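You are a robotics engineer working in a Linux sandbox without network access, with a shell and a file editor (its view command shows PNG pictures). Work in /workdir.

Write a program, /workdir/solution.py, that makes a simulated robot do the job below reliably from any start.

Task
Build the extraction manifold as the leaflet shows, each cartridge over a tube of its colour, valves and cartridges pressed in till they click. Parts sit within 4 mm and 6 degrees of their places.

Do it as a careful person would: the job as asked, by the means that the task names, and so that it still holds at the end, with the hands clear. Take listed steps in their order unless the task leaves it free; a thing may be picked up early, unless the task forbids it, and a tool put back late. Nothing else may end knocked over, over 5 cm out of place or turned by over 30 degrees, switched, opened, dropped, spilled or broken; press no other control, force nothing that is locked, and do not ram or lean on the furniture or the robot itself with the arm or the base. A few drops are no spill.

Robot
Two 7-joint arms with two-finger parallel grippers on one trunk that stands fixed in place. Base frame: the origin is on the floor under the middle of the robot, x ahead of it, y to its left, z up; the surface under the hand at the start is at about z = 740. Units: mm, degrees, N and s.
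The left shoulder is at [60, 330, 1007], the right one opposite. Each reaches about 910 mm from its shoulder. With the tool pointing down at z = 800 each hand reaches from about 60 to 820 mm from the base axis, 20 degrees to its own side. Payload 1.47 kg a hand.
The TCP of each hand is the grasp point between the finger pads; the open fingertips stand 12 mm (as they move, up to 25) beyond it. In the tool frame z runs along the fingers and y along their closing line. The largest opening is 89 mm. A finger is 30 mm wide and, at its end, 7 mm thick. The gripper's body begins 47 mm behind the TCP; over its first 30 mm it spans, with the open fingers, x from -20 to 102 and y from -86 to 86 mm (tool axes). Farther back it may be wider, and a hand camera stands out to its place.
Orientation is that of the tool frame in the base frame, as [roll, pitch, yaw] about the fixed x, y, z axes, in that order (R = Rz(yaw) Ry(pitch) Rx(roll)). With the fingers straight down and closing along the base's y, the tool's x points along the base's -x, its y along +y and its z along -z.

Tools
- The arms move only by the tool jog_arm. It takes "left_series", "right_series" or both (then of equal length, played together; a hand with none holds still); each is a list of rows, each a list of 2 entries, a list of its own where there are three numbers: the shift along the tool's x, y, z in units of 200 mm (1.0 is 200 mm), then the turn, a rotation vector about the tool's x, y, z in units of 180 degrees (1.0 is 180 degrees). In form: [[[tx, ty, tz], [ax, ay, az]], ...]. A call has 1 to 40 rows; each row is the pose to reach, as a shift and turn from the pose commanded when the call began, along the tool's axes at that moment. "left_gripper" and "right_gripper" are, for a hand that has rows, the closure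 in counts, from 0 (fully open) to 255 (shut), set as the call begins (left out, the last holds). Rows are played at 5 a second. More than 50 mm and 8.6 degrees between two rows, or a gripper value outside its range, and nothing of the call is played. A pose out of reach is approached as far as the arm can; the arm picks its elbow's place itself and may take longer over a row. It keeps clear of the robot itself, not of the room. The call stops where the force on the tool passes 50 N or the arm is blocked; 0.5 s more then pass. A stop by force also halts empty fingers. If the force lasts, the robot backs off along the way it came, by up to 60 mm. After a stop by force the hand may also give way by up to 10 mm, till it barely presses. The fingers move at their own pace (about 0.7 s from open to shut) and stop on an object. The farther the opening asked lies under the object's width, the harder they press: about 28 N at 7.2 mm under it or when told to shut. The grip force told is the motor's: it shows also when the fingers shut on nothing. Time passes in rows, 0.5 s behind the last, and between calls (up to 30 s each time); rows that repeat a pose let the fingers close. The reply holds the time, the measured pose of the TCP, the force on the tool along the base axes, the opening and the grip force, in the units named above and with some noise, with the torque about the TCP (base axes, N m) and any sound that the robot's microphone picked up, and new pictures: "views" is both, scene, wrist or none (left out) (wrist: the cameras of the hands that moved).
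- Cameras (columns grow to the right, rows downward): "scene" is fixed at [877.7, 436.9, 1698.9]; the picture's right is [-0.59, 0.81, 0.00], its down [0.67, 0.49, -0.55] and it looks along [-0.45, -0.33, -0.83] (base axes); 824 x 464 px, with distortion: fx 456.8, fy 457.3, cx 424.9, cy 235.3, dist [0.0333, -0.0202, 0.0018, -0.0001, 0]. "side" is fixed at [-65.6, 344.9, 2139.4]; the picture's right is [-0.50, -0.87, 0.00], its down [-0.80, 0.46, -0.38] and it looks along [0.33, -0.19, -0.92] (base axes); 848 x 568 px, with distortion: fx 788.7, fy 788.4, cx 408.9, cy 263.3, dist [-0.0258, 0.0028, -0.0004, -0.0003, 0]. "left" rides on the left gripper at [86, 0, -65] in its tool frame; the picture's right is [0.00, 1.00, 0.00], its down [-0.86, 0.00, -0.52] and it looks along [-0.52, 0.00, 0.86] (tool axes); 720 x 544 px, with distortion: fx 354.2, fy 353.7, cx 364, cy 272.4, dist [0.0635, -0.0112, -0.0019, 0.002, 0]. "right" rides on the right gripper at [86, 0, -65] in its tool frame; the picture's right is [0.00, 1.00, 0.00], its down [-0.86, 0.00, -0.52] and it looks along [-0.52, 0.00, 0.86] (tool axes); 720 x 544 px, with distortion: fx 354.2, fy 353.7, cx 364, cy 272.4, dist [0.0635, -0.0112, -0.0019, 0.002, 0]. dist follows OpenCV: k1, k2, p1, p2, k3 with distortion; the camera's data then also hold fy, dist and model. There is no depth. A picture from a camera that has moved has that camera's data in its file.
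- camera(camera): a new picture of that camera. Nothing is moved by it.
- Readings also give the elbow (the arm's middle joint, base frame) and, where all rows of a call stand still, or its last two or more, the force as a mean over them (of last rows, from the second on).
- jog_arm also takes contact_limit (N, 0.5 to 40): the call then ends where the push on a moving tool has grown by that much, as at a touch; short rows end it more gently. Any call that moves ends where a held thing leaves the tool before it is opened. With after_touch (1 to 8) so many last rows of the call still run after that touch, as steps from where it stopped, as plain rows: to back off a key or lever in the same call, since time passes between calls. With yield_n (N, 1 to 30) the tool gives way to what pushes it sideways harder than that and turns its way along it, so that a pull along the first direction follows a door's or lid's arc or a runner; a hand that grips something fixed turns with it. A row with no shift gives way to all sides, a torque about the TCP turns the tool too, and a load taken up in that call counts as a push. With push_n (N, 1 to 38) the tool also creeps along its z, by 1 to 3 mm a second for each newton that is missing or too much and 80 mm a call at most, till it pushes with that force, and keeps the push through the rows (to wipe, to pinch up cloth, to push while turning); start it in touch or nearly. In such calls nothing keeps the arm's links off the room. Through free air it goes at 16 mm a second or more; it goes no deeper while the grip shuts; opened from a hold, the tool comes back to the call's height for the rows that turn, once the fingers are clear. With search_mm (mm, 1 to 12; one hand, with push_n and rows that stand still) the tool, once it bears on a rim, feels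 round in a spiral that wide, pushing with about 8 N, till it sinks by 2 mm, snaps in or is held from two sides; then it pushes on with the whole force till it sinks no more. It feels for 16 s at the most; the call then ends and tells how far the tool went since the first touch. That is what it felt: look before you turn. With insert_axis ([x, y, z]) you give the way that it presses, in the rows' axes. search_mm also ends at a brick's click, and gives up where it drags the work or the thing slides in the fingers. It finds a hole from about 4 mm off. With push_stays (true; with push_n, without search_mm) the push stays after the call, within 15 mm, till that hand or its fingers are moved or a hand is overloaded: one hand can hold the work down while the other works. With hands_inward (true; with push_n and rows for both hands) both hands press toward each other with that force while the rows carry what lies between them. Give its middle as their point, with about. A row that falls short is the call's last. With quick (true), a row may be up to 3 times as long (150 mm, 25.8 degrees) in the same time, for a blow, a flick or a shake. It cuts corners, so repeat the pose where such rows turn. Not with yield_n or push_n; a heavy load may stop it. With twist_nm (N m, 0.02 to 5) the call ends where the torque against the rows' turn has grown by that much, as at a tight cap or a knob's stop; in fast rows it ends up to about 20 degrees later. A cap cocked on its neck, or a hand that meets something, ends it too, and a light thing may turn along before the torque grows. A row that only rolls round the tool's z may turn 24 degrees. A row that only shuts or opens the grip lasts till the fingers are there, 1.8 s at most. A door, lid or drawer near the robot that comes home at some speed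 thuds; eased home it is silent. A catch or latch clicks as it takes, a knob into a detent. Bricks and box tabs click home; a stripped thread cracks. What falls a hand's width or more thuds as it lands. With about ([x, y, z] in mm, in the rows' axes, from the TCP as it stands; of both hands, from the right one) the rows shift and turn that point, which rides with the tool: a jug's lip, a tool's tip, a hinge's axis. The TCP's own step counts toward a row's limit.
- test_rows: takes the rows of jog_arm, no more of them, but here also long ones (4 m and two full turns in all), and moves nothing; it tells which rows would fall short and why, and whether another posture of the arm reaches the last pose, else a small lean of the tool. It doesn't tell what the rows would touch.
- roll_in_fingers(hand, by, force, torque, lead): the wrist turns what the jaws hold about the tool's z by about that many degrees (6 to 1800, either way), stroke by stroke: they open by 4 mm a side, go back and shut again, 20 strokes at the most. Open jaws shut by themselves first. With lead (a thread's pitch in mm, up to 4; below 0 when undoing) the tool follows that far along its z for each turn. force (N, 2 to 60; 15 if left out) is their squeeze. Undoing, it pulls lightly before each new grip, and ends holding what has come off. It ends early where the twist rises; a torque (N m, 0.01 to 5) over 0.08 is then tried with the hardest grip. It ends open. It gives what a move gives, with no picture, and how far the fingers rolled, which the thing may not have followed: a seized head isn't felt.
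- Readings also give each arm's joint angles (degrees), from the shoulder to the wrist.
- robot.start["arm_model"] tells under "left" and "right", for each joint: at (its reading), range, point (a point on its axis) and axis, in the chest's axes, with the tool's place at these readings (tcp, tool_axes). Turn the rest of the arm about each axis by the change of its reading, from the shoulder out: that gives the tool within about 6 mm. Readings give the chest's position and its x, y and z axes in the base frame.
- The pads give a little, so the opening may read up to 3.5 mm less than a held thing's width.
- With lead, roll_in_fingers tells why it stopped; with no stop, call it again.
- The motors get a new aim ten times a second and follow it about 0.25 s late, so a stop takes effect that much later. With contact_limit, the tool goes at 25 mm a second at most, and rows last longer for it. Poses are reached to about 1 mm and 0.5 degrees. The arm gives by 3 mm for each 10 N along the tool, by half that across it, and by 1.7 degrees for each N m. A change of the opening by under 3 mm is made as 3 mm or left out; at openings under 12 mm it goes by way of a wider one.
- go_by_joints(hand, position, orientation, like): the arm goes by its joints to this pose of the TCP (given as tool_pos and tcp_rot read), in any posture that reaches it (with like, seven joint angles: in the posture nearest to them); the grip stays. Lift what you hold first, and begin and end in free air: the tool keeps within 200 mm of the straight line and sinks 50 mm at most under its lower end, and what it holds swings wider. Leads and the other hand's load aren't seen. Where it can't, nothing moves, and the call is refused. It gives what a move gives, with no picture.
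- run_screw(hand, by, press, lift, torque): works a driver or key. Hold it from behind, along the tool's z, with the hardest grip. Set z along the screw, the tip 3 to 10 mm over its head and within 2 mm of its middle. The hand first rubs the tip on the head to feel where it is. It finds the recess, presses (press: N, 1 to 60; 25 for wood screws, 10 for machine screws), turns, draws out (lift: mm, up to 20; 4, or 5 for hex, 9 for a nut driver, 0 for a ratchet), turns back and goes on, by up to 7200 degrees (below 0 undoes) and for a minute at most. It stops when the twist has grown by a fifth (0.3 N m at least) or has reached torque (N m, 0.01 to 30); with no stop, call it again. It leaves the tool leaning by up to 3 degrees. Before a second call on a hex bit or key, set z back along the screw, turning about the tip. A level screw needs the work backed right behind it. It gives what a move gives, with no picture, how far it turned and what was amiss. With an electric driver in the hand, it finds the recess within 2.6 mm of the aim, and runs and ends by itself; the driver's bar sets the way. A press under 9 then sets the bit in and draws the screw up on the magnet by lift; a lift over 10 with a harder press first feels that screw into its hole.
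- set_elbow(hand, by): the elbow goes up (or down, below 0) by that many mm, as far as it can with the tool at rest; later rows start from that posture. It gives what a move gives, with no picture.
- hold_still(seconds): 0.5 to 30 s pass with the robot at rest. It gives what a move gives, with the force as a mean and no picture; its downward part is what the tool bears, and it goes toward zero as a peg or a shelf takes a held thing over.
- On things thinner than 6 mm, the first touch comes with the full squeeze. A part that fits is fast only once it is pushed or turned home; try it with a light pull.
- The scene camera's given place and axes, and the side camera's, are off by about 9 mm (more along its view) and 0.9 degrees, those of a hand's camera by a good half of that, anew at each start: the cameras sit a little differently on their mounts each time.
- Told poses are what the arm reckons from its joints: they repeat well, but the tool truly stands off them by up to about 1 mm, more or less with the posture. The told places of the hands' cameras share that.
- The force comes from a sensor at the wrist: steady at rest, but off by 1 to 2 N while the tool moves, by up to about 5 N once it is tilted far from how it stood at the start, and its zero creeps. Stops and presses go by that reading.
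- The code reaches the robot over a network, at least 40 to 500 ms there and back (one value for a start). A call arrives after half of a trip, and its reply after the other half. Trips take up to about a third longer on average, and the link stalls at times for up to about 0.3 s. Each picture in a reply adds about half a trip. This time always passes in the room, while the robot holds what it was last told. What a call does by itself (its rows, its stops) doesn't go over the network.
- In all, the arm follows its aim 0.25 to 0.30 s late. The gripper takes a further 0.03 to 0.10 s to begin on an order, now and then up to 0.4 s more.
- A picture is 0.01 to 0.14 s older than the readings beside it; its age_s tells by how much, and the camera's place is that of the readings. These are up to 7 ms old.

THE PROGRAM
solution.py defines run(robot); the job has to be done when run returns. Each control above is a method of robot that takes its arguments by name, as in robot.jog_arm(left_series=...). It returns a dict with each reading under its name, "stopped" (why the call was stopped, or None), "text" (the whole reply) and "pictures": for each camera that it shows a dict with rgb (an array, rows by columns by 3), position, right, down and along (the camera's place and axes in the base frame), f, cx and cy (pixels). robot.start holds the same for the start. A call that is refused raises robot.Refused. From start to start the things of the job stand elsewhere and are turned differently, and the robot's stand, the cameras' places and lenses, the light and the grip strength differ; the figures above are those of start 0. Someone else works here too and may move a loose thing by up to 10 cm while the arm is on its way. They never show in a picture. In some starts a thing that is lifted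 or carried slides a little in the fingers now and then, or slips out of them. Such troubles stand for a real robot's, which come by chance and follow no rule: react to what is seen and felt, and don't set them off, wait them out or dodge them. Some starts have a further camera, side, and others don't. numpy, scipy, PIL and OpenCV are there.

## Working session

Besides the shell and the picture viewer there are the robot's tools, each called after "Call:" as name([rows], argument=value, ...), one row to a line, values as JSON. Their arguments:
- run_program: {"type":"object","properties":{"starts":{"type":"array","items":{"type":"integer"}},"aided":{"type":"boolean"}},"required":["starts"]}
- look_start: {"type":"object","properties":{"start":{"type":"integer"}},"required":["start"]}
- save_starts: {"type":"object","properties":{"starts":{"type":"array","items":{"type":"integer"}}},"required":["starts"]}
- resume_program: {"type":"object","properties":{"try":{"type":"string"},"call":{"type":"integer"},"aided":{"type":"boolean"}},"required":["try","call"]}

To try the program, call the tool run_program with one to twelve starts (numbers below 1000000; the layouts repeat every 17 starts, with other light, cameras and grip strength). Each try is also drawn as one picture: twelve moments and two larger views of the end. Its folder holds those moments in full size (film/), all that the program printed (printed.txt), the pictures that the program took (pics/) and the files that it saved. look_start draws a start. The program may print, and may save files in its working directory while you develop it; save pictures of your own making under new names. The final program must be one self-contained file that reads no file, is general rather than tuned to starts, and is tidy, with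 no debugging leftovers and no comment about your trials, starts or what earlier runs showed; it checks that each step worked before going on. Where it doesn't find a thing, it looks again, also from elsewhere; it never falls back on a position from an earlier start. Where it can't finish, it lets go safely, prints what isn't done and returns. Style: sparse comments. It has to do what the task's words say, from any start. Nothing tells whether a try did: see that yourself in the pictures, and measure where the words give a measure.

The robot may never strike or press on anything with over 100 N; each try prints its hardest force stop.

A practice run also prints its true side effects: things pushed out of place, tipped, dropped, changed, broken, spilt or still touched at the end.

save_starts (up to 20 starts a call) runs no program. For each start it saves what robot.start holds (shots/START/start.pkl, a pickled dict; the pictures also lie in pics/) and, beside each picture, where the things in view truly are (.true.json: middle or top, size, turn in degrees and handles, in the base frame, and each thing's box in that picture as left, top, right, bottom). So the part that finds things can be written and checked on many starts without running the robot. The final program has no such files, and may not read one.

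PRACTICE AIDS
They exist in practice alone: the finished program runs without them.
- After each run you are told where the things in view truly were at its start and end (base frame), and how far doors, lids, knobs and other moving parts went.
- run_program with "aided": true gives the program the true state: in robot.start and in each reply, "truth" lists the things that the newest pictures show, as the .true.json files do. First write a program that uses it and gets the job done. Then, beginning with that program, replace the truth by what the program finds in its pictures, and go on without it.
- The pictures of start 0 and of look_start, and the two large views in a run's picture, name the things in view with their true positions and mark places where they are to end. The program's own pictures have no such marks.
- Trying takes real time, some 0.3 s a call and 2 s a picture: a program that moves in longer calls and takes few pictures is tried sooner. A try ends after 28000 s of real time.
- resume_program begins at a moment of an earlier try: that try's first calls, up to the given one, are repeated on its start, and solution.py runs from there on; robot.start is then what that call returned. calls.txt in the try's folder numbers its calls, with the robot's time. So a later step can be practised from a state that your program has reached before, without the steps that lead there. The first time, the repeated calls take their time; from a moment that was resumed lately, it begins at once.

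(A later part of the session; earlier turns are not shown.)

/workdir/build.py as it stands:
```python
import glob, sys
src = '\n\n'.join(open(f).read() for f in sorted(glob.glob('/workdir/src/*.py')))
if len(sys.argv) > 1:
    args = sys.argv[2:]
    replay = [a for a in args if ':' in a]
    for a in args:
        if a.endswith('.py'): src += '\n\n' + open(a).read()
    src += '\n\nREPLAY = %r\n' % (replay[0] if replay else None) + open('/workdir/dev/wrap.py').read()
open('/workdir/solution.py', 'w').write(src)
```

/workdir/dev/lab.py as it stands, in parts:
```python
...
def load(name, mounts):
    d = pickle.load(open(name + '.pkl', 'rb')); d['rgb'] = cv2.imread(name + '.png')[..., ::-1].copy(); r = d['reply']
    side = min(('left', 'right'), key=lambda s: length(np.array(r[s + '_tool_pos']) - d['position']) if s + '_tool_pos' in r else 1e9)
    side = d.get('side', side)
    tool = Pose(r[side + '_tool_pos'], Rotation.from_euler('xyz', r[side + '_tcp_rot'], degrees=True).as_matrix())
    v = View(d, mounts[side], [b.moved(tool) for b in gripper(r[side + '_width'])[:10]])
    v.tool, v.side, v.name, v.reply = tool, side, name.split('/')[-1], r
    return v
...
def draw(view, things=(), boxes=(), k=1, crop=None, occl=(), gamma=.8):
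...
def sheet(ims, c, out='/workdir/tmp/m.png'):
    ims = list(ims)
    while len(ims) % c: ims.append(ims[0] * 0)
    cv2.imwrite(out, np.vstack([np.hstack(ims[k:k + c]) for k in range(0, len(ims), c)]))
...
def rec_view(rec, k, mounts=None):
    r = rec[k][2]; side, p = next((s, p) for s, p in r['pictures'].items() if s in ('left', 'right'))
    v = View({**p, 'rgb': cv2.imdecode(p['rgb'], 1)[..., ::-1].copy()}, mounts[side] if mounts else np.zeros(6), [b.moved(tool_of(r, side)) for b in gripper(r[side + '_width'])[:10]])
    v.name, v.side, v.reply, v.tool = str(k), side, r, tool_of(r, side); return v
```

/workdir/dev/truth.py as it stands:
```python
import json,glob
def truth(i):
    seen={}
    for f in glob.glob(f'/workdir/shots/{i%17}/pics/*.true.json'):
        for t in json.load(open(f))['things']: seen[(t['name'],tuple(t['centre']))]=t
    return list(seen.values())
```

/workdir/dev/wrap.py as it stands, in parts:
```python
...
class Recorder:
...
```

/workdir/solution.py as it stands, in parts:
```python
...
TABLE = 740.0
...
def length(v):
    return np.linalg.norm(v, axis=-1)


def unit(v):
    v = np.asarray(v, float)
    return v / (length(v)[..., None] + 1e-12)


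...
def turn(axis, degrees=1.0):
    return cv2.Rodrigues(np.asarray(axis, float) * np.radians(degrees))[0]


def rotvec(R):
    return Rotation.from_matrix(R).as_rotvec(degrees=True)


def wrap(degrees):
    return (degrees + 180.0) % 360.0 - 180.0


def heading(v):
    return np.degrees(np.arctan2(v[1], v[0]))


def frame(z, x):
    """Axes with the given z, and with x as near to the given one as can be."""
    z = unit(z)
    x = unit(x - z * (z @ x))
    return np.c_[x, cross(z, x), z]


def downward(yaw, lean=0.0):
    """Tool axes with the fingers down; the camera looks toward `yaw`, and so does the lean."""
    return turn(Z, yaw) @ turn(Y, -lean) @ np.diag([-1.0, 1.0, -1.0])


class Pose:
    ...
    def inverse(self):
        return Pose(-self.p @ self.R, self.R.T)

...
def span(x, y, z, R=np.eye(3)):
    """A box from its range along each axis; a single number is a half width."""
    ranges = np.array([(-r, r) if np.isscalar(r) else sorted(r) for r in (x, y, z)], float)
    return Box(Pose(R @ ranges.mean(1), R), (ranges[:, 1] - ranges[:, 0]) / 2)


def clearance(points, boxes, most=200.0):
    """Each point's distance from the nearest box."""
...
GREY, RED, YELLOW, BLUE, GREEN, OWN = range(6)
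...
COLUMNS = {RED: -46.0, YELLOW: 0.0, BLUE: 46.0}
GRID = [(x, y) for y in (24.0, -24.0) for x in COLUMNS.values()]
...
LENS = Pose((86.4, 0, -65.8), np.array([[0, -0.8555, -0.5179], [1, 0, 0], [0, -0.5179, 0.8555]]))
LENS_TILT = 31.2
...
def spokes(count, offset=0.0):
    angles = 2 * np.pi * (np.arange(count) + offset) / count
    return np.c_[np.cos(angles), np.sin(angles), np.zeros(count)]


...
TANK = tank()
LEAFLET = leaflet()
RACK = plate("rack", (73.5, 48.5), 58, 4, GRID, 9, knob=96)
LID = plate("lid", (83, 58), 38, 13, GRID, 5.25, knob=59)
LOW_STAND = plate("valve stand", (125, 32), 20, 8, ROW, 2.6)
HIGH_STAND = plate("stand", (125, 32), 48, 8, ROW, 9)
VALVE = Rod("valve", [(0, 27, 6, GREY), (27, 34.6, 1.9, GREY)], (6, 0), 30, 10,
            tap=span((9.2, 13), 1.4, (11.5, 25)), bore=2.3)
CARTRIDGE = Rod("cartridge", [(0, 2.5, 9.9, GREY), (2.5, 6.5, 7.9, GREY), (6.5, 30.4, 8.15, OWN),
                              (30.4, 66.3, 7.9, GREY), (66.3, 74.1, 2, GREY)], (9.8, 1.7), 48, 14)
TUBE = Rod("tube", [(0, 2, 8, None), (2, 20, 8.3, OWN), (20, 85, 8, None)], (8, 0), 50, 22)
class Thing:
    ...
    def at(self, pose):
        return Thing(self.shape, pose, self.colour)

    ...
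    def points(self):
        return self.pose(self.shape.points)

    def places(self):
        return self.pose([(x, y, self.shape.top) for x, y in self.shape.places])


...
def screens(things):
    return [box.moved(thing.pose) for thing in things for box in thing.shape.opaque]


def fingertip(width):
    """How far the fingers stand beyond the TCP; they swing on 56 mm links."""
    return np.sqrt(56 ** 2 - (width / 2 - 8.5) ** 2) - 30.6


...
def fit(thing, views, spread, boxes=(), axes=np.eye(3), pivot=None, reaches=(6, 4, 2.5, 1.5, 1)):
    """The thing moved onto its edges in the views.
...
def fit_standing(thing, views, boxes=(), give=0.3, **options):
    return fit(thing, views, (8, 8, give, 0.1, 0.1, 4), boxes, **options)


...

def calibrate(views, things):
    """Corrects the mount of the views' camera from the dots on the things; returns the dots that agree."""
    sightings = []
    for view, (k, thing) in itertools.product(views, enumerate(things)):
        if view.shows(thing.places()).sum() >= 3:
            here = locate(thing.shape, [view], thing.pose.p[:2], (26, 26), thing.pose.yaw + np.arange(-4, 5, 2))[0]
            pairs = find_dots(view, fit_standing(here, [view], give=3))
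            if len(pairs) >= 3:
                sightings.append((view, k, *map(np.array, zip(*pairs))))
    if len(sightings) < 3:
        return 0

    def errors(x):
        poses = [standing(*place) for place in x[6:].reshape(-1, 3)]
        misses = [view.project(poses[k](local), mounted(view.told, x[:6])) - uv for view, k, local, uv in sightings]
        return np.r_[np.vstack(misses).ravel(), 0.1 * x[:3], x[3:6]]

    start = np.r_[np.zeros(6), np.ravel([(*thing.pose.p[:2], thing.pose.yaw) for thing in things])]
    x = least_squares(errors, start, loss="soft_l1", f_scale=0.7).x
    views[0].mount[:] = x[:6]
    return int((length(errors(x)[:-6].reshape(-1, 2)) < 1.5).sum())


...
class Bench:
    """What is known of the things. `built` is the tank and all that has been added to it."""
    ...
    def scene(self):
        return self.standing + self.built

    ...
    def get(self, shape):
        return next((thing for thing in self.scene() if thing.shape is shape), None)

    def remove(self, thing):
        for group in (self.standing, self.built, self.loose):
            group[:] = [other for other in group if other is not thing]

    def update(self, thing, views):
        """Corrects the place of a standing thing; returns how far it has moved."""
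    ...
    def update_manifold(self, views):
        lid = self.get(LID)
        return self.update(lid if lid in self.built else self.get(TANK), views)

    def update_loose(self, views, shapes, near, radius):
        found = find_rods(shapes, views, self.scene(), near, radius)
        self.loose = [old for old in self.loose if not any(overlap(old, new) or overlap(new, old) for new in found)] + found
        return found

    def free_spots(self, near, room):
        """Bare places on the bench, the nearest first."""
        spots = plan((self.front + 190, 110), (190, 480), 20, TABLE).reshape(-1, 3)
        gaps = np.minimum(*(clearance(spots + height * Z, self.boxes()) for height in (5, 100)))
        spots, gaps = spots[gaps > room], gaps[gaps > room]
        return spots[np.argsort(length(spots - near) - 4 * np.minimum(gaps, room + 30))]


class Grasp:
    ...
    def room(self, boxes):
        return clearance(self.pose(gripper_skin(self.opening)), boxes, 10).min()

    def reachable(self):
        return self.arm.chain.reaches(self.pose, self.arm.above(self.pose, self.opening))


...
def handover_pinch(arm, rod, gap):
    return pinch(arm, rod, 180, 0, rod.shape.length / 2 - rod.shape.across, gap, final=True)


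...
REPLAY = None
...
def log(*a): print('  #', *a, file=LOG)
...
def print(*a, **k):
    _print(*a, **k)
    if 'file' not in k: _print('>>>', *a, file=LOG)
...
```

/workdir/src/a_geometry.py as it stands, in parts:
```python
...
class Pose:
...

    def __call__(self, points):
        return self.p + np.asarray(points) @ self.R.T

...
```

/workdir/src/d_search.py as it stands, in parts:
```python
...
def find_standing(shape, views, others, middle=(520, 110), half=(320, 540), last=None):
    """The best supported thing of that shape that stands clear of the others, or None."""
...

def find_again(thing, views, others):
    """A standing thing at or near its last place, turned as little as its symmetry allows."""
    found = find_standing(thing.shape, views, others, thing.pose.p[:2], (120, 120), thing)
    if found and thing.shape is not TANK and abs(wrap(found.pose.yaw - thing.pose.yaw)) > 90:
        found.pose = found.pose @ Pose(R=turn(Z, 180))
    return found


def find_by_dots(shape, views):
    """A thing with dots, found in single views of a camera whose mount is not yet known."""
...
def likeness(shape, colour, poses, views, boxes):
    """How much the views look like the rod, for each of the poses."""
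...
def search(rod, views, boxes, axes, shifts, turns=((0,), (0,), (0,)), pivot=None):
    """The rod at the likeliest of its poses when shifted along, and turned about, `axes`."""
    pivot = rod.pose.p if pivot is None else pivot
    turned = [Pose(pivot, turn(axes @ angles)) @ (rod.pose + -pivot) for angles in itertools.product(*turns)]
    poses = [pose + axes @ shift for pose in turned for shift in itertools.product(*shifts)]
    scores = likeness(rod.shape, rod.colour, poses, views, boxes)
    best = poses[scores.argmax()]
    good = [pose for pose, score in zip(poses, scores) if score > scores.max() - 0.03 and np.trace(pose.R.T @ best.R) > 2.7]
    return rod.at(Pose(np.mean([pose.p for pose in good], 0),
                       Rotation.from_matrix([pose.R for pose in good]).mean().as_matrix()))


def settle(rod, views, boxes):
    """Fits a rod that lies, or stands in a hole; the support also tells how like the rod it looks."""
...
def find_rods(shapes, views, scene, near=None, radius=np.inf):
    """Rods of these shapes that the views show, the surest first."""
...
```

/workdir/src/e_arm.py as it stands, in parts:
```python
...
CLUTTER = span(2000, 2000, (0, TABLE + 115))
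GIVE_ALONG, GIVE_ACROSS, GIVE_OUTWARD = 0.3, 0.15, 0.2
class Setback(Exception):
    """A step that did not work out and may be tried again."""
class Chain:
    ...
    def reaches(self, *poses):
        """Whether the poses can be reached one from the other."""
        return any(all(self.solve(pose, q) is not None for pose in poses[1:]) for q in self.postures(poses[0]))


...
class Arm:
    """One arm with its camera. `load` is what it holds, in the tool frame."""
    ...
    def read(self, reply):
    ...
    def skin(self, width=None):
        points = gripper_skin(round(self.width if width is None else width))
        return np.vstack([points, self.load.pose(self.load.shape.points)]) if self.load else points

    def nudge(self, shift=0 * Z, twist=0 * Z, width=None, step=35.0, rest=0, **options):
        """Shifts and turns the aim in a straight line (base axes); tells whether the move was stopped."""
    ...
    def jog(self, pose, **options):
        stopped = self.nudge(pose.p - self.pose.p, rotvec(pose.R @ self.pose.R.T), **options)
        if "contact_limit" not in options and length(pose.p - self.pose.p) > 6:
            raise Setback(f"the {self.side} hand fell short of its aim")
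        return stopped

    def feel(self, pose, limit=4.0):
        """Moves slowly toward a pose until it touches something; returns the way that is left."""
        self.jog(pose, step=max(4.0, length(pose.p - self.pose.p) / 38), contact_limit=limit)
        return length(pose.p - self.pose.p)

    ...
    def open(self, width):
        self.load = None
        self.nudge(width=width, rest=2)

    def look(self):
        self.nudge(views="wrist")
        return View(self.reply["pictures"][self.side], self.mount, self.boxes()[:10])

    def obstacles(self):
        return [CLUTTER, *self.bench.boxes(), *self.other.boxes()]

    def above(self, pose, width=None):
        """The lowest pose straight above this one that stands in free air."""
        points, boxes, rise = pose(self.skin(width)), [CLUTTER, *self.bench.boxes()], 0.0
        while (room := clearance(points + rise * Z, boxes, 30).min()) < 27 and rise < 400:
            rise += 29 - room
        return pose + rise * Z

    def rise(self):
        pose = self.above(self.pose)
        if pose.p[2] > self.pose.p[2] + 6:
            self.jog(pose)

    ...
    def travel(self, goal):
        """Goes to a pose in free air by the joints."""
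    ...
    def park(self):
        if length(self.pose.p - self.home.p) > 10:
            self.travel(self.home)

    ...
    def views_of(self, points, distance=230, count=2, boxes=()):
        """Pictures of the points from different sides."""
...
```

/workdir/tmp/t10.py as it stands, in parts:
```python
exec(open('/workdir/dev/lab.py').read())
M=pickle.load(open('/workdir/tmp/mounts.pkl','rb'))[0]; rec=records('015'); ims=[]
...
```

```bash
cd /workdir && cat > src/g_job.py <<'EOF'
# ---------------------------------------------------------------- the job

OVERVIEW = {"left": ((300, 450, 0, 20), (300, 150, 0, 20), (600, 150, 180, 0), (600, 450, 180, 0)),
            "right": ((300, -300, 0, 20), (330, -20, 0, 20), (600, -20, 180, 0), (600, -300, 180, 0))}
CALIBRATION = ((240, 180, 0), (240, 90, 0), (260, 0, 40), (260, -90, 40), (240, -90, 5))
OFFER = Pose((400, -63, 963), frame(Y - Z, -Y - Z))
FOOT = {RACK: 11.0, LID: 88.0}
TOP = {TUBE: 100.0, VALVE: 152.5, CARTRIDGE: 218.5}


def spiral(pitch, rings):
    return np.vstack([0 * Z] + [k * pitch * spokes(6 * k, k / 2) for k in range(1, rings + 1)])


class Job:
    def __init__(self, robot):
        self.robot, self.bench = robot, Bench()
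        self.left, self.right = self.arms = [Arm(robot, side, self.bench) for side in ("left", "right")]
        self.left.other, self.right.other = self.right, self.left
        self.surveys = 0

    # looking

    def overview(self):
        shift, views = spiral(30, 1)[self.surveys % 7], []
        self.surveys += 1
        for arm in self.arms:
            arm.other.park()
            for x, y, yaw, pitch in OVERVIEW[arm.side]:
                R = downward(yaw, pitch - LENS_TILT)
                arm.travel(Pose(shift + (x, y, 1160) - R @ LENS.p, R))
                views.append(arm.look())
            if not arm.mount.any():
                views += self.calibrate(arm, views[-4:])
        return views

    def calibrate(self, arm, views):
        stand = find_by_dots(LOW_STAND, views)
        if stand is None:
            raise Setback("the valve stand is not to be seen")
        close = []
        for distance, yaw, pitch in CALIBRATION:
            R = downward(arm.sign * yaw, pitch - LENS_TILT)
            pose = Pose(stand.pose(20 * Z) - R @ LENS(distance * Z), R)
            if arm.chain.reaches(pose):
                arm.travel(pose)
                close.append(arm.look())
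        if calibrate(views + close, [stand]) < 18:
            arm.mount[:] = 0
            raise Setback(f"the {arm.side} camera could not be calibrated")
        return close

    def survey(self, shapes):
        """Finds all things afresh; of the loose rods, those of these shapes."""
        bench, views = self.bench, self.overview()
        high = [view for view in views if view.pose.p[2] > 1100]
        if bench.built:
            bench.update_manifold(high)
        standing = []
        for shape in (LOW_STAND, HIGH_STAND, HIGH_STAND, LID, RACK, TANK, LEAFLET):
            if not any(thing.shape is shape for thing in bench.built):
                area = ((760, 200), (140, 330)) if shape is LEAFLET else ()
                standing.append(find_standing(shape, high, standing + bench.built, *area))
                if standing[-1] is None:
                    raise Setback(f"the {shape.name} is not to be seen")
        bench.built = bench.built or [standing.pop(-2)]
        bench.standing, bench.front = standing, bench.front or standing[0].pose.p[0] - 40
        bench.loose = find_rods(shapes, views, bench.scene())

    def inspect(self, thing, distance=300):
        """Looks closely at a standing thing, following it if it was moved."""
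        for _ in range(3):
            top = thing.pose(span(*thing.shape.half, (thing.shape.top - 1, thing.shape.top)).skin(60))
            if self.bench.update(thing, self.left.views_of(top, distance)) < 15:
                return
        raise Setback(f"the {thing} is not where it was")

    def inspect_rod(self, rod, arm):
        """Looks closely at a loose rod and around it; returns the rod as it is found now."""
        bench = self.bench
        views = arm.views_of(rod.points(), boxes=screens(bench.scene()))
        for stand in bench.standing:
            if stand.shape in (LOW_STAND, HIGH_STAND) and clearance(rod.pose.p[None], stand.boxes())[0] < 90:
                bench.update(stand, views)
        bench.remove(rod)
        shapes = (TUBE, CARTRIDGE) if rod.shape is TUBE else (VALVE, CARTRIDGE)
        found = bench.update_loose(views, shapes, rod.pose(rod.shape.mark), 125)
        for new in found:
            if (new.shape, new.colour) == (rod.shape, rod.colour) and length(new.pose(new.shape.mark) - rod.pose(rod.shape.mark)) < 12:
                return new
        return None

    # taking and putting

    def pick(self, grasp, thing, widths):
        arm = grasp.arm
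        arm.other.park()
        hover = arm.above(grasp.pose, grasp.opening)
        arm.travel(hover)
        arm.jog(grasp.pose + min(hover.p[2] - grasp.pose.p[2], 110) * Z, width=grasp.opening, rest=2)
        left = arm.feel(grasp.pose, 5)
        if left > 3.5:
            raise Setback(f"something is in the way of the {thing}")
        if arm.reply["stopped"]:
            arm.nudge(0.8 * Z)
        arm.grip(thing, widths)
        self.bench.remove(thing)
        arm.rise()

    def lower(self, arm, goal, rim, pitch=1.5):
        """Lowers the load through an opening `rim` above its place, trying round about if it lands on the rim."""
        for offset in spiral(pitch, 2):
            arm.jog(goal + offset + (rim + 5) * Z)
            if arm.feel(goal + offset - 4 * Z, 5) < 4 + rim / 2:
                return
            arm.nudge(5 * Z)
        raise Setback(f"the {arm.load} does not go in")

    def let_go(self, arm, spread=9):
        thing = arm.held()
        arm.open(min(arm.width + spread, 89))
        arm.rise()
        return thing

    def aim(self, place):
        """Brings the left hand's load over its place, given in the tank's frame; returns the picture from there."""
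        arm, tank = self.left, self.bench.get(TANK)
        for _ in range(3):
            arm.travel(arm.above(tank.pose @ place @ arm.load.pose.inverse()))
            view = arm.look()
            view.fingers += arm.held().boxes()
            moved = self.bench.update_manifold([view])
            view.fingers = view.fingers[:10]
            if moved < 10:
                return view
        raise Setback("the tank is not where it was")

    def handy(self, place, load, yaws):
        """The place turned by the first of the yaws at which the left hand reaches it."""
        tank = self.bench.get(TANK)
        options = [Pose(place.p, turn(Z, yaw) @ place.R) for yaw in yaws]
        tools = [tank.pose @ option @ load.inverse() for option in options]
        for tool, option in sorted(zip(tools, options), key=lambda pair: pair[0].R[:, 0] @ (self.left.chain.shoulder - pair[0].p)):
            if self.left.chain.reaches(tool, tool + 110 * Z):
                return option
        raise Setback("the tank is out of reach")

    # rack and lid

    def put_plate(self, shape):
        arm, bench = self.left, self.bench
        thing, tank = bench.get(shape), bench.get(TANK)
        self.inspect(tank)
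        self.inspect(thing)
        grasps = [Grasp(arm, thing.pose @ Pose((0, 0, shape.top + 5 + fingertip(14)), downward(yaw)), 44, True)
                  for yaw in (90, -90)]
        grasps.sort(key=lambda grasp: grasp.pose.R[:, 0] @ (arm.chain.shoulder - grasp.pose.p))
        grasp = next((grasp for grasp in grasps if grasp.reachable()), None)
        if grasp is None:
            raise Setback(f"the {thing} is out of reach")
        self.pick(grasp, thing, (9, 17))
        place = self.handy(Pose(FOOT[shape] * Z), arm.load.pose, (0, 180))
        view = self.aim(place)
        held = fit(arm.held(), [view], (2, 0.5, 2, 0.5, 2, 2), axes=arm.pose.R)
        arm.load = held.at(arm.pose.inverse() @ held.pose)
        self.lower(arm, tank.pose @ place @ arm.load.pose.inverse(), TANK.top - FOOT[shape])
        self.let_go(arm, 30)
        bench.built.append(Thing(shape, tank.pose @ Pose(FOOT[shape] * Z)))

    # rods

    def choose(self, shape, colour):
        rods = [rod for rod in self.bench.loose if rod.shape is shape and rod.colour == colour]
        if shape is TUBE:
            return sorted(rods, key=lambda rod: length(rod.pose.p - self.left.chain.shoulder) - 1000 * rod.upright)
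        return sorted(rods, key=lambda rod: -clearance(rod.points(), self.bench.boxes(but=rod), 60).min())

    def grasp_for(self, rod, arms):
        return (grasp_upright if rod.upright else grasp_lying)(rod, arms, self.bench)

    def fetch(self, shape, colour):
        """Ends with the left hand holding such a rod from above."""
        for _ in range(6):
            grasps = ((rod, self.grasp_for(rod, self.arms)) for rod in self.choose(shape, colour))
            rod, grasp = next(((rod, grasp) for rod, grasp in grasps if grasp), (None, None))
            if rod is None:
                raise Setback(f"no {Thing(shape, None, colour)} is to be had")
            rod = self.inspect_rod(rod, grasp.arm)
            grasp = rod and (self.grasp_for(rod, [grasp.arm]) or self.grasp_for(rod, self.arms))
            if not grasp:
                continue
            self.pick(grasp, rod, (8, 90))
            if not grasp.final:
                self.relay(grasp)
            else:
                return self.hand_over() if grasp.arm is self.right else None
        raise Setback(f"no {Thing(shape, None, colour)} could be taken")

    def relay(self, grasp):
        """Puts the load where it can be taken in the right way."""
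        arm, bench = grasp.arm, self.bench
        was = arm.load.at(grasp.pose @ arm.load.pose)
        if was.upright:
            return self.stand_up(arm)
        middle, boxes = was.pose(was.shape.length / 2 * Z) * (1, 1, 0) + TABLE * Z, bench.boxes()
        for spot, yaw in itertools.product(bench.free_spots(middle, was.shape.length / 2 + 25), (0, 45, -45, 90, -90, 135, -135, 180)):
            change = Pose(spot, turn(Z, yaw)) @ Pose(-middle)
            rod = was.at(change @ was.pose)
            down, up = Grasp(arm, change @ grasp.pose, grasp.opening, False), handover_pinch(self.right, rod, 8)
            near = 300 < length((spot - self.right.chain.shoulder)[:2]) < 660
            if near and min(down.room(boxes), up.room(boxes)) > 9 and down.reachable() and up.reachable():
                arm.travel(arm.above(down.pose))
                arm.jog(down.pose + 30 * Z)
                arm.feel(down.pose - 2 * Z)
                self.let_go(arm)
                return bench.loose.append(rod)
        raise Setback(f"there is no room for the {was}")

    def stand_up(self, arm):
        """Stands the load in the free hole that is nearest to the left arm."""
        bench, shape = self.bench, arm.load.shape
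        holes = [(hole, stand) for stand in bench.standing if stand.shape is (LOW_STAND if shape is VALVE else HIGH_STAND)
                 for hole in stand.places() if all(length((rod.pose.p - hole)[:2]) > 25 for rod in bench.loose)]
        for hole, stand in sorted(holes, key=lambda pair: length(pair[0] - self.left.chain.shoulder)):
            top = hole + 27 * Z if shape is VALVE else np.r_[hole[:2], TABLE + 5 + shape.length]
            goal = Pose(top + (arm.load.pose.p[2] * Z), downward(heading(arm.chain.shoulder - hole)))
            if arm.chain.reaches(goal, arm.above(goal)):
                arm.travel(arm.above(goal))
                before = stand.pose
                bench.update(stand, [arm.look()])
                goal = stand.pose @ before.inverse() @ goal
                self.lower(arm, goal + (goal.p - goal(arm.load.pose.p)) * (1, 1, 0), hole[2] - top[2] + shape.length)
                return bench.loose.append(self.let_go(arm))
        raise Setback(f"there is no free hole for the {arm.load}")

    def hand_over(self):
        left, right = self.arms
        right.travel(OFFER)
        rod = right.held()
        axes, views = frame(right.pose.R[:, 0], -right.pose.R[:, 2]), []
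        for roll in (-35, 35):
            left.travel(Pose(rod.pose.p, axes) @ Pose(-55 * Z, turn(Z, roll)))
            views.append(left.look())
        rod = measure_offered(rod, views, right.boxes(), axes)
        grip = Pose(rod.pose.p, rod.pose.R if rod.shape.tap else frame(rod.pose.R[:, 2], axes[:, 0]))
        rod, grip = rod.at(grip), grip @ Pose((rod.shape.depth - fingertip(14)) * Z)
        left.travel(grip @ Pose(-45 * Z))
        left.jog(grip @ Pose(-22 * Z), width=36, rest=3)
        if left.feel(grip) > 4:
            raise Setback(f"the left hand cannot get at the {rod}")
        left.grip(rod, (8, 23))
        right.open(right.width + 24)
        right.nudge(-70 * right.pose.R[:, 2])
        left.nudge(-40 * left.pose.R[:, 2])
        right.park()

    def gauge(self, place):
        """Finds how the left hand holds its rod, from a touch of its tip on the bench and a picture."""
        arm, tank = self.left, self.bench.get(TANK)
        shape = arm.load.shape
        for spot in self.bench.free_spots(tank.pose.p, 60):
            goal = Pose(spot + shape.length * Z, tank.pose.R @ place.R) @ arm.load.pose.inverse()
            if clearance(goal(arm.skin()), self.bench.boxes(), 30).min() > 25 and arm.chain.reaches(goal, arm.above(goal)):
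                break
        else:
            raise Setback("there is no bare place on the bench")
        arm.travel(arm.above(goal))
        arm.jog(goal + 25 * Z)
        arm.feel(goal - 15 * Z, 3)
        rod = arm.held()
        arm.load = rod.at(arm.pose.inverse() @ (rod.pose + (TABLE - rod.pose(shape.length * Z)[2]) * Z))
        arm.nudge(25 * Z)
        view = arm.look()
        rod = measure_held(arm.held(), view, arm.pose.R)
        arm.load = rod.at(arm.pose.inverse() @ rod.pose)

    def bear(self, goal, push, zero):
        """One step toward pressing down with that force, with the hand kept over its goal."""
        arm = self.left
        force = arm.force - zero
        more = np.clip(push - force[2], -15, 6)
        outward = unit((arm.pose.p - arm.chain.shoulder) * (1, 1, 0))
        aside = (goal.p - arm.pose.p + GIVE_ACROSS * force) * (1, 1, 0) - GIVE_OUTWARD * more * outward
        arm.nudge(aside - GIVE_ALONG * more * Z, 0.7 * rotvec(goal.R @ arm.pose.R.T), rest=1)
        return (arm.force - zero)[2]

    def press(self, goal):
        arm = self.left
        arm.jog(goal + 14 * Z, rest=1)
        zero = arm.force
        arm.feel(goal, 3)
        clicked = False
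        for _ in range(16):
            push = self.bear(goal, 44, zero)
            clicked = "snap" in arm.reply["text"]
            if clicked or push > 42 or arm.pose.p[2] < goal.p[2] - 4:
                break
        for _ in range(4):
            if self.bear(goal, 1, zero) < 4:
                break
        return clicked

    def put_rod(self, shape, colour, x, y):
        arm, bench = self.left, self.bench
        self.fetch(shape, colour)
        place = self.handy(Pose((x, y, TOP[shape]), downward(90)), Pose(arm.load.pose.p), (0,) if shape.tap else (0, 180))
        if shape is TUBE:
            arm.load.pose.R = np.eye(3)
        else:
            self.gauge(place)
        view = self.aim(place)
        tank = bench.get(TANK)
        if shape is TUBE:
            rack = bench.get(RACK)
            rack.pose = fit_standing(rack, [view], tank.boxes()[:4] + arm.held().boxes(), give=1, reaches=(3, 2, 1.5, 1)).pose
            seat = rack.pose @ (place + -FOOT[RACK] * Z)
            self.lower(arm, seat @ arm.load.pose.inverse(), RACK.top - 4)
        else:
            seat = tank.pose @ place
            if not self.press(seat @ arm.load.pose.inverse()):
                print("no click")
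        self.let_go(arm, 7)
        bench.built.append(Thing(shape, seat, colour))

    def build(self):
        self.survey((TUBE, CARTRIDGE))
        self.put_plate(RACK)
        for (colour, x), y in itertools.product(COLUMNS.items(), (24, -24)):
            self.put_rod(TUBE, colour, x, y)
        self.put_plate(LID)
        self.survey((VALVE, CARTRIDGE))
        for x, y in GRID:
            self.put_rod(VALVE, GREEN, x, y)
        for (colour, x), y in itertools.product(COLUMNS.items(), (24, -24)):
            self.put_rod(CARTRIDGE, colour, x, y)
        self.left.park()


def run(robot):
    Job(robot).build()
EOF
cat >> src/d_search.py <<'EOF'


def measure_offered(rod, views, boxes, axes):
    """A rod in the other hand; `axes` are toward that hand, along its closing line and along the rod."""
    grip, roll = rod.pose(rod.shape.across * Z), 20 if rod.shape.tap else 0.01
    steps = np.arange(-6, 7, 2)
    rod = search(rod, views, boxes, axes, (steps, (-3, 0, 3), steps), ((0,), (0,), range(0, 360, 15) if rod.shape.tap else (0,)))
    rod = search(rod, views, boxes, axes, ((-2, 0, 2), (-1, 0, 1), (-2, 0, 2)), ((0,), range(-15, 16, 5), (0,)), grip)
    return fit(rod, views, (3, 2, 3, 1.5, 6, roll), boxes, axes, grip, (3, 2, 1.5, 1))


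def measure_held(rod, view, axes):
    """A rod that hangs in the camera's own hand, with the height of its tip known."""
    tip, roll = rod.pose(rod.shape.length * Z), 10 if rod.shape.tap else 0.01
    return fit(rod, [view], (3, 1, 0.2, 1.5, 5, roll), (), axes, tip, (4, 2.5, 1.5, 1, 0.7))
EOF
python3 - <<'EOF'
s=open('/workdir/src/e_arm.py').read()
s=s.replace("return [CLUTTER, *self.bench.boxes(), *self.other.boxes()]","return [CLUTTER, *self.bench.boxes(), *self.other.boxes(), *(self.other.held().boxes() if self.other.load else [])]")
s=s.replace('''        self.nudge(views="wrist")
''','''        self.nudge(views="wrist", width=None if self.load else 89, rest=4 * (not self.load and self.width < 80))
''')
open('/workdir/src/e_arm.py','w').write(s)
EOF
cat > dev/hooks.py <<'EOF'
def near_truth(name, p):
    ts = [t for t in TRUTH.get('now', []) if name in t['name']]
    return min(ts, key=lambda t: length(np.array(t['centre']) - p)) if ts else None
def describe(t):
    if t is None: return 'None'
    if isinstance(t.shape, Rod):
        c = t.pose((3.5, 0, 17.5) if t.shape is VALVE else (0, 0, t.shape.length / 2)); s = f'{t} {c} ax {t.pose.R[:, 2].round(2).tolist()} x {t.pose.R[:, 0].round(2).tolist()}'
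    else:
        c = t.pose((0, -15, 56.5) if t.shape is TANK else (0, 0, (t.shape.knob or 0) / 2)); s = f'{t} {c} yaw {t.pose.yaw:.1f}'
    tr = near_truth(t.shape.name, c)
    if tr and length(np.array(tr['centre']) - c) < 25: s += f" TRUE err {c - tr['centre']} yaw {tr['yaw']} tilt {tr['tilt']}"
    return s + f' sup {t.support:.2f}/{t.seen}'
def trace(owner, name, show):
    f = getattr(owner, name) if owner else globals()[name]
    def logged(*a, **k):
        r = f(*a, **k)
        try: log(name, show(r, *a))
        except Exception as e: log(name, 'hook failed', repr(e))
        return r
    setattr(owner, name, logged) if owner else globals().__setitem__(name, logged)
trace(None, 'calibrate', lambda r, v, t: f'{r} {v[0].mount.round(2).tolist()}')
trace(None, 'find_again', lambda r, t, *a: describe(r) + (f' moved {r.pose.p - t.pose.p}' if r else ''))
trace(None, 'measure_offered', lambda r, t, v, b, axes: describe(r) + f' shift {(r.pose.p - t.pose.p) @ axes} roll {heading(r.pose.R[:, 0] @ axes):.0f} tilt {np.degrees(r.pose.R[:, 2] @ axes)[:2]}')
trace(None, 'measure_held', lambda r, t, v, axes: describe(r) + f' tipshift {(r.pose(r.shape.length * Z) - t.pose(r.shape.length * Z)) @ axes} roll {heading(r.pose.R[:, 0] @ axes):.1f} tilt {np.degrees(r.pose.R[:, 2] @ axes)[:2]}')
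trace(Job, 'inspect_rod', lambda r, *a: describe(r))
trace(Job, 'survey', lambda r, s, *a: ' '.join(f'{t}{t.pose.p[:2].round().astype(int).tolist()}{t.support:.2f}' for t in s.bench.standing + s.bench.loose))
trace(Job, 'grasp_for', lambda g, s, rod, *a: g and f'{rod} {g.arm.side} final {g.final} open {g.opening} yaw {wrap(heading(-g.pose.R[:, 0]) - heading(rod.pose.R[:, 2])):.0f} lean {np.degrees(np.arccos(-g.pose.R[2, 2].clip(-1, 1))):.0f} room {g.room(s.bench.boxes(but=rod)):.1f}')
trace(Job, 'press', lambda r, s, goal, *a: f'{r} goal {goal.p}')
trace(Job, 'put_rod', lambda r, s, *a: '=' * 20 + describe(s.bench.built[-1]))
trace(Job, 'put_plate', lambda r, s, *a: '=' * 20 + describe(s.bench.built[-1]))
EOF
python3 build.py dev && python3 -m pyflakes solution.py 2>/dev/null | head
```

```text
(no output)
```

Call:
run_program(starts=[0], aided=true)

```text
start 0: the program ran to its end; ended at 162 s after 61 calls; force stops 0; side effects: vac rack is still touched; picture: runs/016_start0/film.png
truly, at the start (base frame, mm): manifold tank middle [531.0, 285.0, 796.0], turned -168.0 degrees; collection rack middle [472.0, 479.0, 788.0], turned -167.0 degrees; manifold lid middle [319.0, 297.0, 770.0], turned 115.0 degrees; red collection tube middle [555.0, -110.0, 787.0], turned 90.0 degrees; yellow collection tube middle [555.0, 10.0, 787.0], turned 90.0 degrees; blue collection tube middle [555.0, -190.0, 787.0], turned 90.0 degrees; red collection tube middle [555.0, -30.0, 787.0], turned 90.0 degrees; yellow collection tube middle [555.0, -150.0, 787.0], turned 90.0 degrees; blue collection tube middle [555.0, -70.0, 787.0], turned 90.0 degrees; slip valve middle [502.0, -168.0, 748.0], turned -95.0 degrees; slip valve middle [340.0, 156.0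, 748.0], turned 22.0 degrees; slip valve middle [389.0, -88.0, 748.0], turned 0.0 degrees; slip valve middle [266.0, -121.0, 748.0], turned 54.0 degrees; slip valve middle [492.0, 150.0, 748.0], turned -24.0 degrees; slip valve middle [438.0, -270.0, 748.0], turned -109.0 degrees; red sorbent cartridge middle [581.0, 137.0, 749.0], turned -25.0 degrees
truly, at the end (base frame, mm): manifold tank middle [531.0, 285.0, 796.0], turned -168.0 degrees; collection rack middle [534.0, 269.0, 907.0], turned 11.0 degrees; manifold lid middle [319.0, 297.0, 770.0], turned 115.0 degrees; red collection tube middle [555.0, -110.0, 787.0], turned 90.0 degrees; yellow collection tube middle [555.0, 10.0, 787.0], turned 90.0 degrees; blue collection tube middle [555.0, -190.0, 787.0], turned 90.0 degrees; red collection tube middle [555.0, -30.0, 787.0], turned 90.0 degrees; yellow collection tube middle [555.0, -150.0, 787.0], turned 90.0 degrees; blue collection tube middle [555.0, -70.0, 787.0], turned 90.0 degrees; slip valve middle [502.0, -168.0, 748.0], turned -95.0 degrees; slip valve middle [340.0, 156.0, 748.0], turned 22.0 degrees; slip valve middle [389.0, -88.0, 748.0], turned 0.0 degrees; slip valve middle [266.0, -121.0, 748.0], turned 54.0 degrees; slip valve middle [492.0, 150.0, 748.0], turned -24.0 degrees; slip valve middle [438.0, -270.0, 748.0], turned -109.0 degrees; red sorbent cartridge middle [581.0, 137.0, 749.0], turned -25.0 degrees
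Traceback (most recent call last):
  File "solution.py", line 1489, in run
    try: plain_run(Recorder(robot, tape))
         ~~~~~~~~~^^^^^^^^^^^^^^^^^^^^^^^
  File "solution.py", line 1427, in run
    Job(robot).build()
    ~~~~~~~~~~~~~~~~^^
  File "solution.py", line 1414, in build
    self.put_plate(RACK)
    ~~~~~~~~~~~~~~^^^^^^
  File "<string>", line 16, in logged
  File "solution.py", line 1253, in put_plate
    self.lower(arm, tank.pose @ place @ arm.load.pose.inverse(), TANK.top - FOOT[shape])
    ~~~~~~~~~~^^^^^^^^^^^^^^^^^^^^^^^^^^^^^^^^^^^^^^^^^^^^^^^^^^^^^^^^^^^^^^^^^^^^^^^^^^
  File "solution.py", line 1201, in lower
    if arm.feel(goal + offset - 4 * Z, 5) < 4 + rim / 2:
                ~~~~~~~~~~~~~~^~~~~~~
TypeError: unsupported operand type(s) for -: 'Pose' and 'float'

calls 61 real 133 cpu 18
```

```bash
cd /workdir && python3 - <<'EOF'
s=open('src/a_geometry.py').read()
s=s.replace('''    def __call__(self, points):''','''    def __sub__(self, shift):
        return Pose(self.p - shift, self.R)

    def __call__(self, points):''')
open('src/a_geometry.py','w').write(s)
import glob
for f in glob.glob('src/*.py'):
    s=open(f).read(); s=s.replace("(rod.pose + -pivot)","(rod.pose - pivot)").replace("(place + -FOOT[RACK] * Z)","(place - FOOT[RACK] * Z)"); open(f,'w').write(s)
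EOF
grep -E "#|>>>|REFUSED" runs/016_start0/log.txt | cut -c1-420; tail -28 runs/016_start0/log.txt | head -14 | cut -c1-150; python3 build.py dev 016_start0:61
```

```text
  # calibrate 36 [-5.81, -6.56, -3.66, 0.24, 0.08, 0.37]
  # calibrate 47 [-0.59, 2.63, -1.66, 0.29, -0.29, 0.51]
  # survey valve stand[335, -90]0.96 stand[445, -90]0.81 stand[555, -90]0.67 lid[319, 297]0.90 rack[473, 479]0.88 leaflet[705, 236]0.81 yellow cartridge[294, -51]0.91 blue cartridge[630, 15]0.91 red cartridge[765, -159]0.87 red cartridge[548, 153]0.85 yellow cartridge[506, 85]0.82 blue cartridge[379, 124]0.74 blue tube[555, -190]0.68 yellow tube[555, -150]0.66 blue tube[555, -70]0.64 red tube[555, -30]0.59 yellow tub
  # find_again tank [530.6 284.9 796.7] yaw -168.4 TRUE err [-0.4 -0.1  0.7] yaw -168.0 tilt 0 sup 0.90/342 moved [-0.2  0.3  0.2]
  # find_again rack [472.5 479.  787.7] yaw 12.6 TRUE err [ 0.5 -0.  -0.3] yaw -167.0 tilt 0 sup 0.79/234 moved [-0.   0.2  0.1]
  # find_again tank [530.6 284.9 796.9] yaw -168.4 TRUE err [-0.4 -0.1  0.9] yaw -168.0 tilt 0 sup 0.79/51 moved [-0.   0.   0.3]
  # find_again rack [472.5 479.  787.7] yaw 12.6 TRUE err [ 0.5 -0.  -0.3] yaw -167.0 tilt 0 sup 0.79/234 moved [-0.   0.2  0.1]
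54 build>put_plate>pick>travel l [472.6 479.  908. ] F [0.1 0.  0.2] w 88.8  
55 build>put_plate>pick>jog l [472.6 478.9 908. ] F [ 0.5 -0.1  0.2] w 44.5  
56 put_plate>pick>feel>jog l [472.  478.9 827.8] F [0.4 0.1 0.4] w 44.5  
57 build>put_plate>pick>grip l [472.3 479.  828.1] F [0.1 0.2 2.9] w 13.7  
58 put_plate>pick>rise>jog l [472.7 479.  972.2] F [ 0.3 -0.2 -2.1] w 13.7  
59 build>put_plate>aim>travel l [533.8 270.3 972.5] F [ 0.6  0.3 -1.7] w 13.7  
60 build>put_plate>aim>look l [533.6 270.5 972.4] F [ 0.3  0.1 -1.5] w 13.7 PIC 
  # find_again tank [530.6 284.9 796.9] yaw -168.4 TRUE err [-0.4 -0.1  0.9] yaw -168.0 tilt 0 sup 0.79/51 moved [-0.   0.   0.3]
61 build>put_plate>lower>jog l [534.2 269.4 947. ] F [ 0.7  0.4 -1.6] w 13.7  
Traceback (most recent call last):
  File "solution.py", line 1489, in run
    try: plain_run(Recorder(robot, tape))
         ~~~~~~~~~^^^^^^^^^^^^^^^^^^^^^^^
```

Call:
resume_program(try="016_start0", call=61, aided=true)

```text
start 0: the program ran to its end; ended at 218 s after 15 calls; force stops 0; side effects: none; picture: runs/017_start0/film.png
truly, at the start (base frame, mm): manifold tank middle [531.0, 285.0, 796.0], turned -168.0 degrees; collection rack middle [472.0, 479.0, 788.0], turned -167.0 degrees; manifold lid middle [319.0, 297.0, 770.0], turned 115.0 degrees; red collection tube middle [555.0, -110.0, 787.0], turned 90.0 degrees; yellow collection tube middle [555.0, 10.0, 787.0], turned 90.0 degrees; blue collection tube middle [555.0, -190.0, 787.0], turned 90.0 degrees; red collection tube middle [555.0, -30.0, 787.0], turned 90.0 degrees; yellow collection tube middle [555.0, -150.0, 787.0], turned 90.0 degrees; blue collection tube middle [555.0, -70.0, 787.0], turned 90.0 degrees; slip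 valve middle [502.0, -168.0, 748.0], turned -95.0 degrees; slip valve middle [340.0, 156.0, 748.0], turned 22.0 degrees; slip valve middle [389.0, -88.0, 748.0], turned 0.0 degrees; slip valve middle [266.0, -121.0, 748.0], turned 54.0 degrees; slip valve middle [492.0, 150.0, 748.0], turned -24.0 degrees; slip valve middle [438.0, -270.0, 748.0], turned -109.0 degrees; red sorbent cartridge middle [581.0, 137.0, 749.0], turned -25.0 degrees
truly, at the end (base frame, mm): manifold tank middle [531.0, 285.0, 796.0], turned -168.0 degrees; collection rack middle [535.0, 270.0, 799.0], turned 12.0 degrees; manifold lid middle [319.0, 297.0, 770.0], turned 115.0 degrees; red collection tube middle [555.0, -110.0, 787.0], turned 90.0 degrees; yellow collection tube middle [555.0, 10.0, 787.0], turned 90.0 degrees; blue collection tube middle [555.0, -190.0, 787.0], turned 90.0 degrees; red collection tube middle [555.0, -30.0, 787.0], turned 90.0 degrees; yellow collection tube middle [555.0, -150.0, 787.0], turned 90.0 degrees; blue collection tube middle [555.0, -70.0, 787.0], turned 90.0 degrees; slip valve middle [502.0, -168.0, 748.0], turned -95.0 degrees; slip valve middle [340.0, 156.0, 748.0], turned 22.0 degrees; slip valve middle [389.0, -88.0, 748.0], turned 0.0 degrees; slip valve middle [266.0, -121.0, 748.0], turned 54.0 degrees; slip valve middle [492.0, 150.0, 748.0], turned -24.0 degrees; slip valve middle [438.0, -270.0, 748.0], turned -109.0 degrees; red sorbent cartridge middle [581.0, 137.0, 749.0], turned -25.0 degrees
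Traceback (most recent call last):
  File "solution.py", line 1492, in run
    try: plain_run(Recorder(robot, tape))
         ~~~~~~~~~^^^^^^^^^^^^^^^^^^^^^^^
  File "solution.py", line 1430, in run
    Job(robot).build()
    ~~~~~~~~~~~~~~~~^^
  File "solution.py", line 1419, in build
    self.put_rod(TUBE, colour, x, y)
    ~~~~~~~~~~~~^^^^^^^^^^^^^^^^^^^^
  File "<string>", line 16, in logged
  File "solution.py", line 1395, in put_rod
    self.fetch(shape, colour)
    ~~~~~~~~~~^^^^^^^^^^^^^^^
  File "solution.py", line 1277, in fetch
    raise Setback(f"no {Thing(shape, None, colour)} is to be had")
<run_path>.Setback: no red tube is to be had

calls 76 real 77 cpu 25
```

```bash
cd /workdir && sed -n '/^61 /,$p' runs/017_start0/log.txt | head -32 | cut -c1-200
cat > dev/replay.py <<'EOF'
"""python3 -i dev/replay.py RUN [N]: replays a tape offline with the current src; leaves `job`."""
import os, sys, glob
exec(open('/workdir/dev/lab.py').read()); lab_records = records
def replay(name, n=None, out='/workdir/tmp/replay'):
    global REPLAY
    os.makedirs(out, exist_ok=True); os.chdir(out); REPLAY = None
    if 'Recorder' not in globals(): exec(open('/workdir/dev/wrap.py').read(), globals())
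    tape = lab_records(name); CALLS[0] = 0
    job = Job(Recorder(None, tape[:n + 1] if n else tape, '/dev/null'))
    try: job.build()
    except EndOfTape: pass
    except Exception: traceback.print_exc()
    os.chdir('/workdir'); return job
EOF
```

```text
61 build>put_plate>lower>jog l [534.2 269.4 947. ] F [ 0.7  0.4 -1.6] w 13.7  
62 put_plate>lower>feel>jog l [535.1 269.5 838.9] F [ 0.3 -0.5 -0.1] w 13.7  touch
63 build>put_plate>let_go>open l [533.4 269.7 839.2] F [0.4 0.1 0.1] w 43.6  
64 put_plate>let_go>rise>jog l [533.5 270.  907.5] F [-0.2 -0.2 -0.4] w 43.6  
  # put_plate ====================rack [533.6 270.2 799.4] yaw -168.4 TRUE err [-1.4  0.2  0.4] yaw 12.0 tilt 0 sup 0.00/0.0
  # grasp_for red tube left final True open 30 yaw 117 lean 0 room 4.6
65 fetch>inspect_rod>views_of>travel l [556.1 -31.6 921.5] F [ 0.7  0.4 -0.9] w 43.6  
66 fetch>inspect_rod>views_of>look l [556.  -31.3 921.7] F [ 0.7  0.6 -1. ] w 88.8 PIC 
67 fetch>inspect_rod>views_of>travel l [553.9 -31.6 922.4] F [0.4 0.3 0.3] w 88.8  
68 fetch>inspect_rod>views_of>look l [553.6 -31.5 922.1] F [0.4 0.2 0. ] w 88.8 PIC 
  # find_again stand [444.8 -89.8 738.1] yaw 90.0 sup 0.89/216 moved [-0.2  0.1  0.1]
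  # find_again stand [554.8 -89.5 744.2] yaw 90.1 sup 0.58/265 moved [-0.1  0.2  1.5]
  # inspect_rod None
  # grasp_for red tube left final True open 30 yaw 113 lean 0 room 6.7
69 fetch>inspect_rod>views_of>travel l [ 556.8 -111.3  923.2] F [ 0.6  0.4 -0.9] w 88.8  
70 fetch>inspect_rod>views_of>look l [ 556.7 -111.2  923.3] F [ 0.6  0.4 -0.9] w 88.8 PIC 
71 fetch>inspect_rod>views_of>travel l [ 553.6 -111.   923.5] F [0.5 0.1 0.2] w 88.8  
72 fetch>inspect_rod>views_of>look l [ 553.6 -110.9  923.2] F [0.5 0.  0.3] w 88.8 PIC 
  # find_again stand [444.8 -90.  738.3] yaw 90.0 sup 0.80/260 moved [ 0.1 -0.2  0.2]
  # find_again stand [554.8 -90.1 744.6] yaw 90.0 sup 0.67/256 moved [-0.1 -0.6  0.4]
  # inspect_rod None
  # grasp_for red tube left final True open 30 yaw 63 lean 0 room 4.7
73 fetch>inspect_rod>views_of>travel l [556.  -30.9 922.6] F [ 0.2  0.5 -1. ] w 88.8  
74 fetch>inspect_rod>views_of>look l [556.2 -31.1 922.6] F [ 0.3  0.3 -0.8] w 88.8 PIC 
75 fetch>inspect_rod>views_of>travel l [553.3 -31.4 922.4] F [ 0.4  0.4 -0.3] w 88.8  
76 fetch>inspect_rod>views_of>look l [553.4 -31.6 922.9] F [0.2 0.2 0.1] w 88.8 PIC 
  # find_again stand [445.  -89.8 738.2] yaw 90.0 sup 0.77/217 moved [ 0.1  0.2 -0.1]
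  # find_again stand [554.9 -89.6 744.3] yaw 90.0 sup 0.58/265 moved [ 0.1  0.6 -0.3]
  # inspect_rod None
Traceback (most recent call last):
  File "solution.py", line 1492, in run
    try: plain_run(Recorder(robot, tape))
```

```bash
cd /workdir && cat > tmp/r1.py <<'EOF'
exec(open('/workdir/dev/replay.py').read())
job=replay('017',65); rec=lab_records('017'); M={'left':job.left.mount,'right':job.right.mount}
V=[rec_view(rec,k,M) for k in (66,68)]; b=job.bench
tubes=[t for t in b.loose if t.shape is TUBE]
for t in tubes:
    s=settle(t,V,screens(b.scene())); print(t,t.pose.p,s.pose.p,s.support,likeness(TUBE,t.colour,[s.pose],V,screens(b.scene())),fit(t,V,(1,1,3,1,1,.1),screens(b.scene())).support)
print([(str(t),t.pose.p,t.support) for t in find_rods((TUBE,CARTRIDGE),V,b.scene(),np.array([555,-30,820.]),125)])
sheet([draw(v,tubes,k=2,crop=((555,-50,810),700)) for v in V],2)
EOF
python3 tmp/r1.py
```

```text
blue tube [ 554.8 -189.9  830.3] [ 554.9 -189.6  830.8] 0.6531004064105461 [0.4] 0.9174472479040501
yellow tube [ 554.8 -149.9  830.4] [ 554.9 -149.6  830.9] 0.54855792749371 [0.3] 0.8261465668858395
blue tube [554.6 -70.2 829.8] [554.5 -69.9 829.5] 0.20679540789726578 [-0.1] 0.49204798827583807
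red tube [554.7 -30.2 829.7] [554.8 -30.2 830.9] 0.391272950950727 [0.] 0.7519728812395706
yellow tube [554.7   9.9 829.6] [554.8   9.8 830.5] 0.5870480625047956 [0.3] 0.828674283346208
red tube [ 554.9 -109.9  830.5] [ 555.  -109.6  831.3] 0.30104332514779525 [-0.] 0.6378523510676951
[('blue cartridge', array([377.9, 125.7, 749.2]), np.float64(0.9281154791801792)), ('yellow cartridge', array([505.5,  85.7, 749.6]), np.float64(0.8630379794934517)), ('red cartridge', array([547.7, 153.8, 749.8]), np.float64(0.8533378879847514)), ('blue cartridge', array([629.3,  15.4, 750.3]), np.float64(0.796656754005834)), ('yellow tube', array([554.8,   9.9, 830.5]), np.float64(0.5895793169197663)), ('yellow tube', array([ 554.9, -149.6,  830.9]), np.float64(0.5499030101876493))]
```

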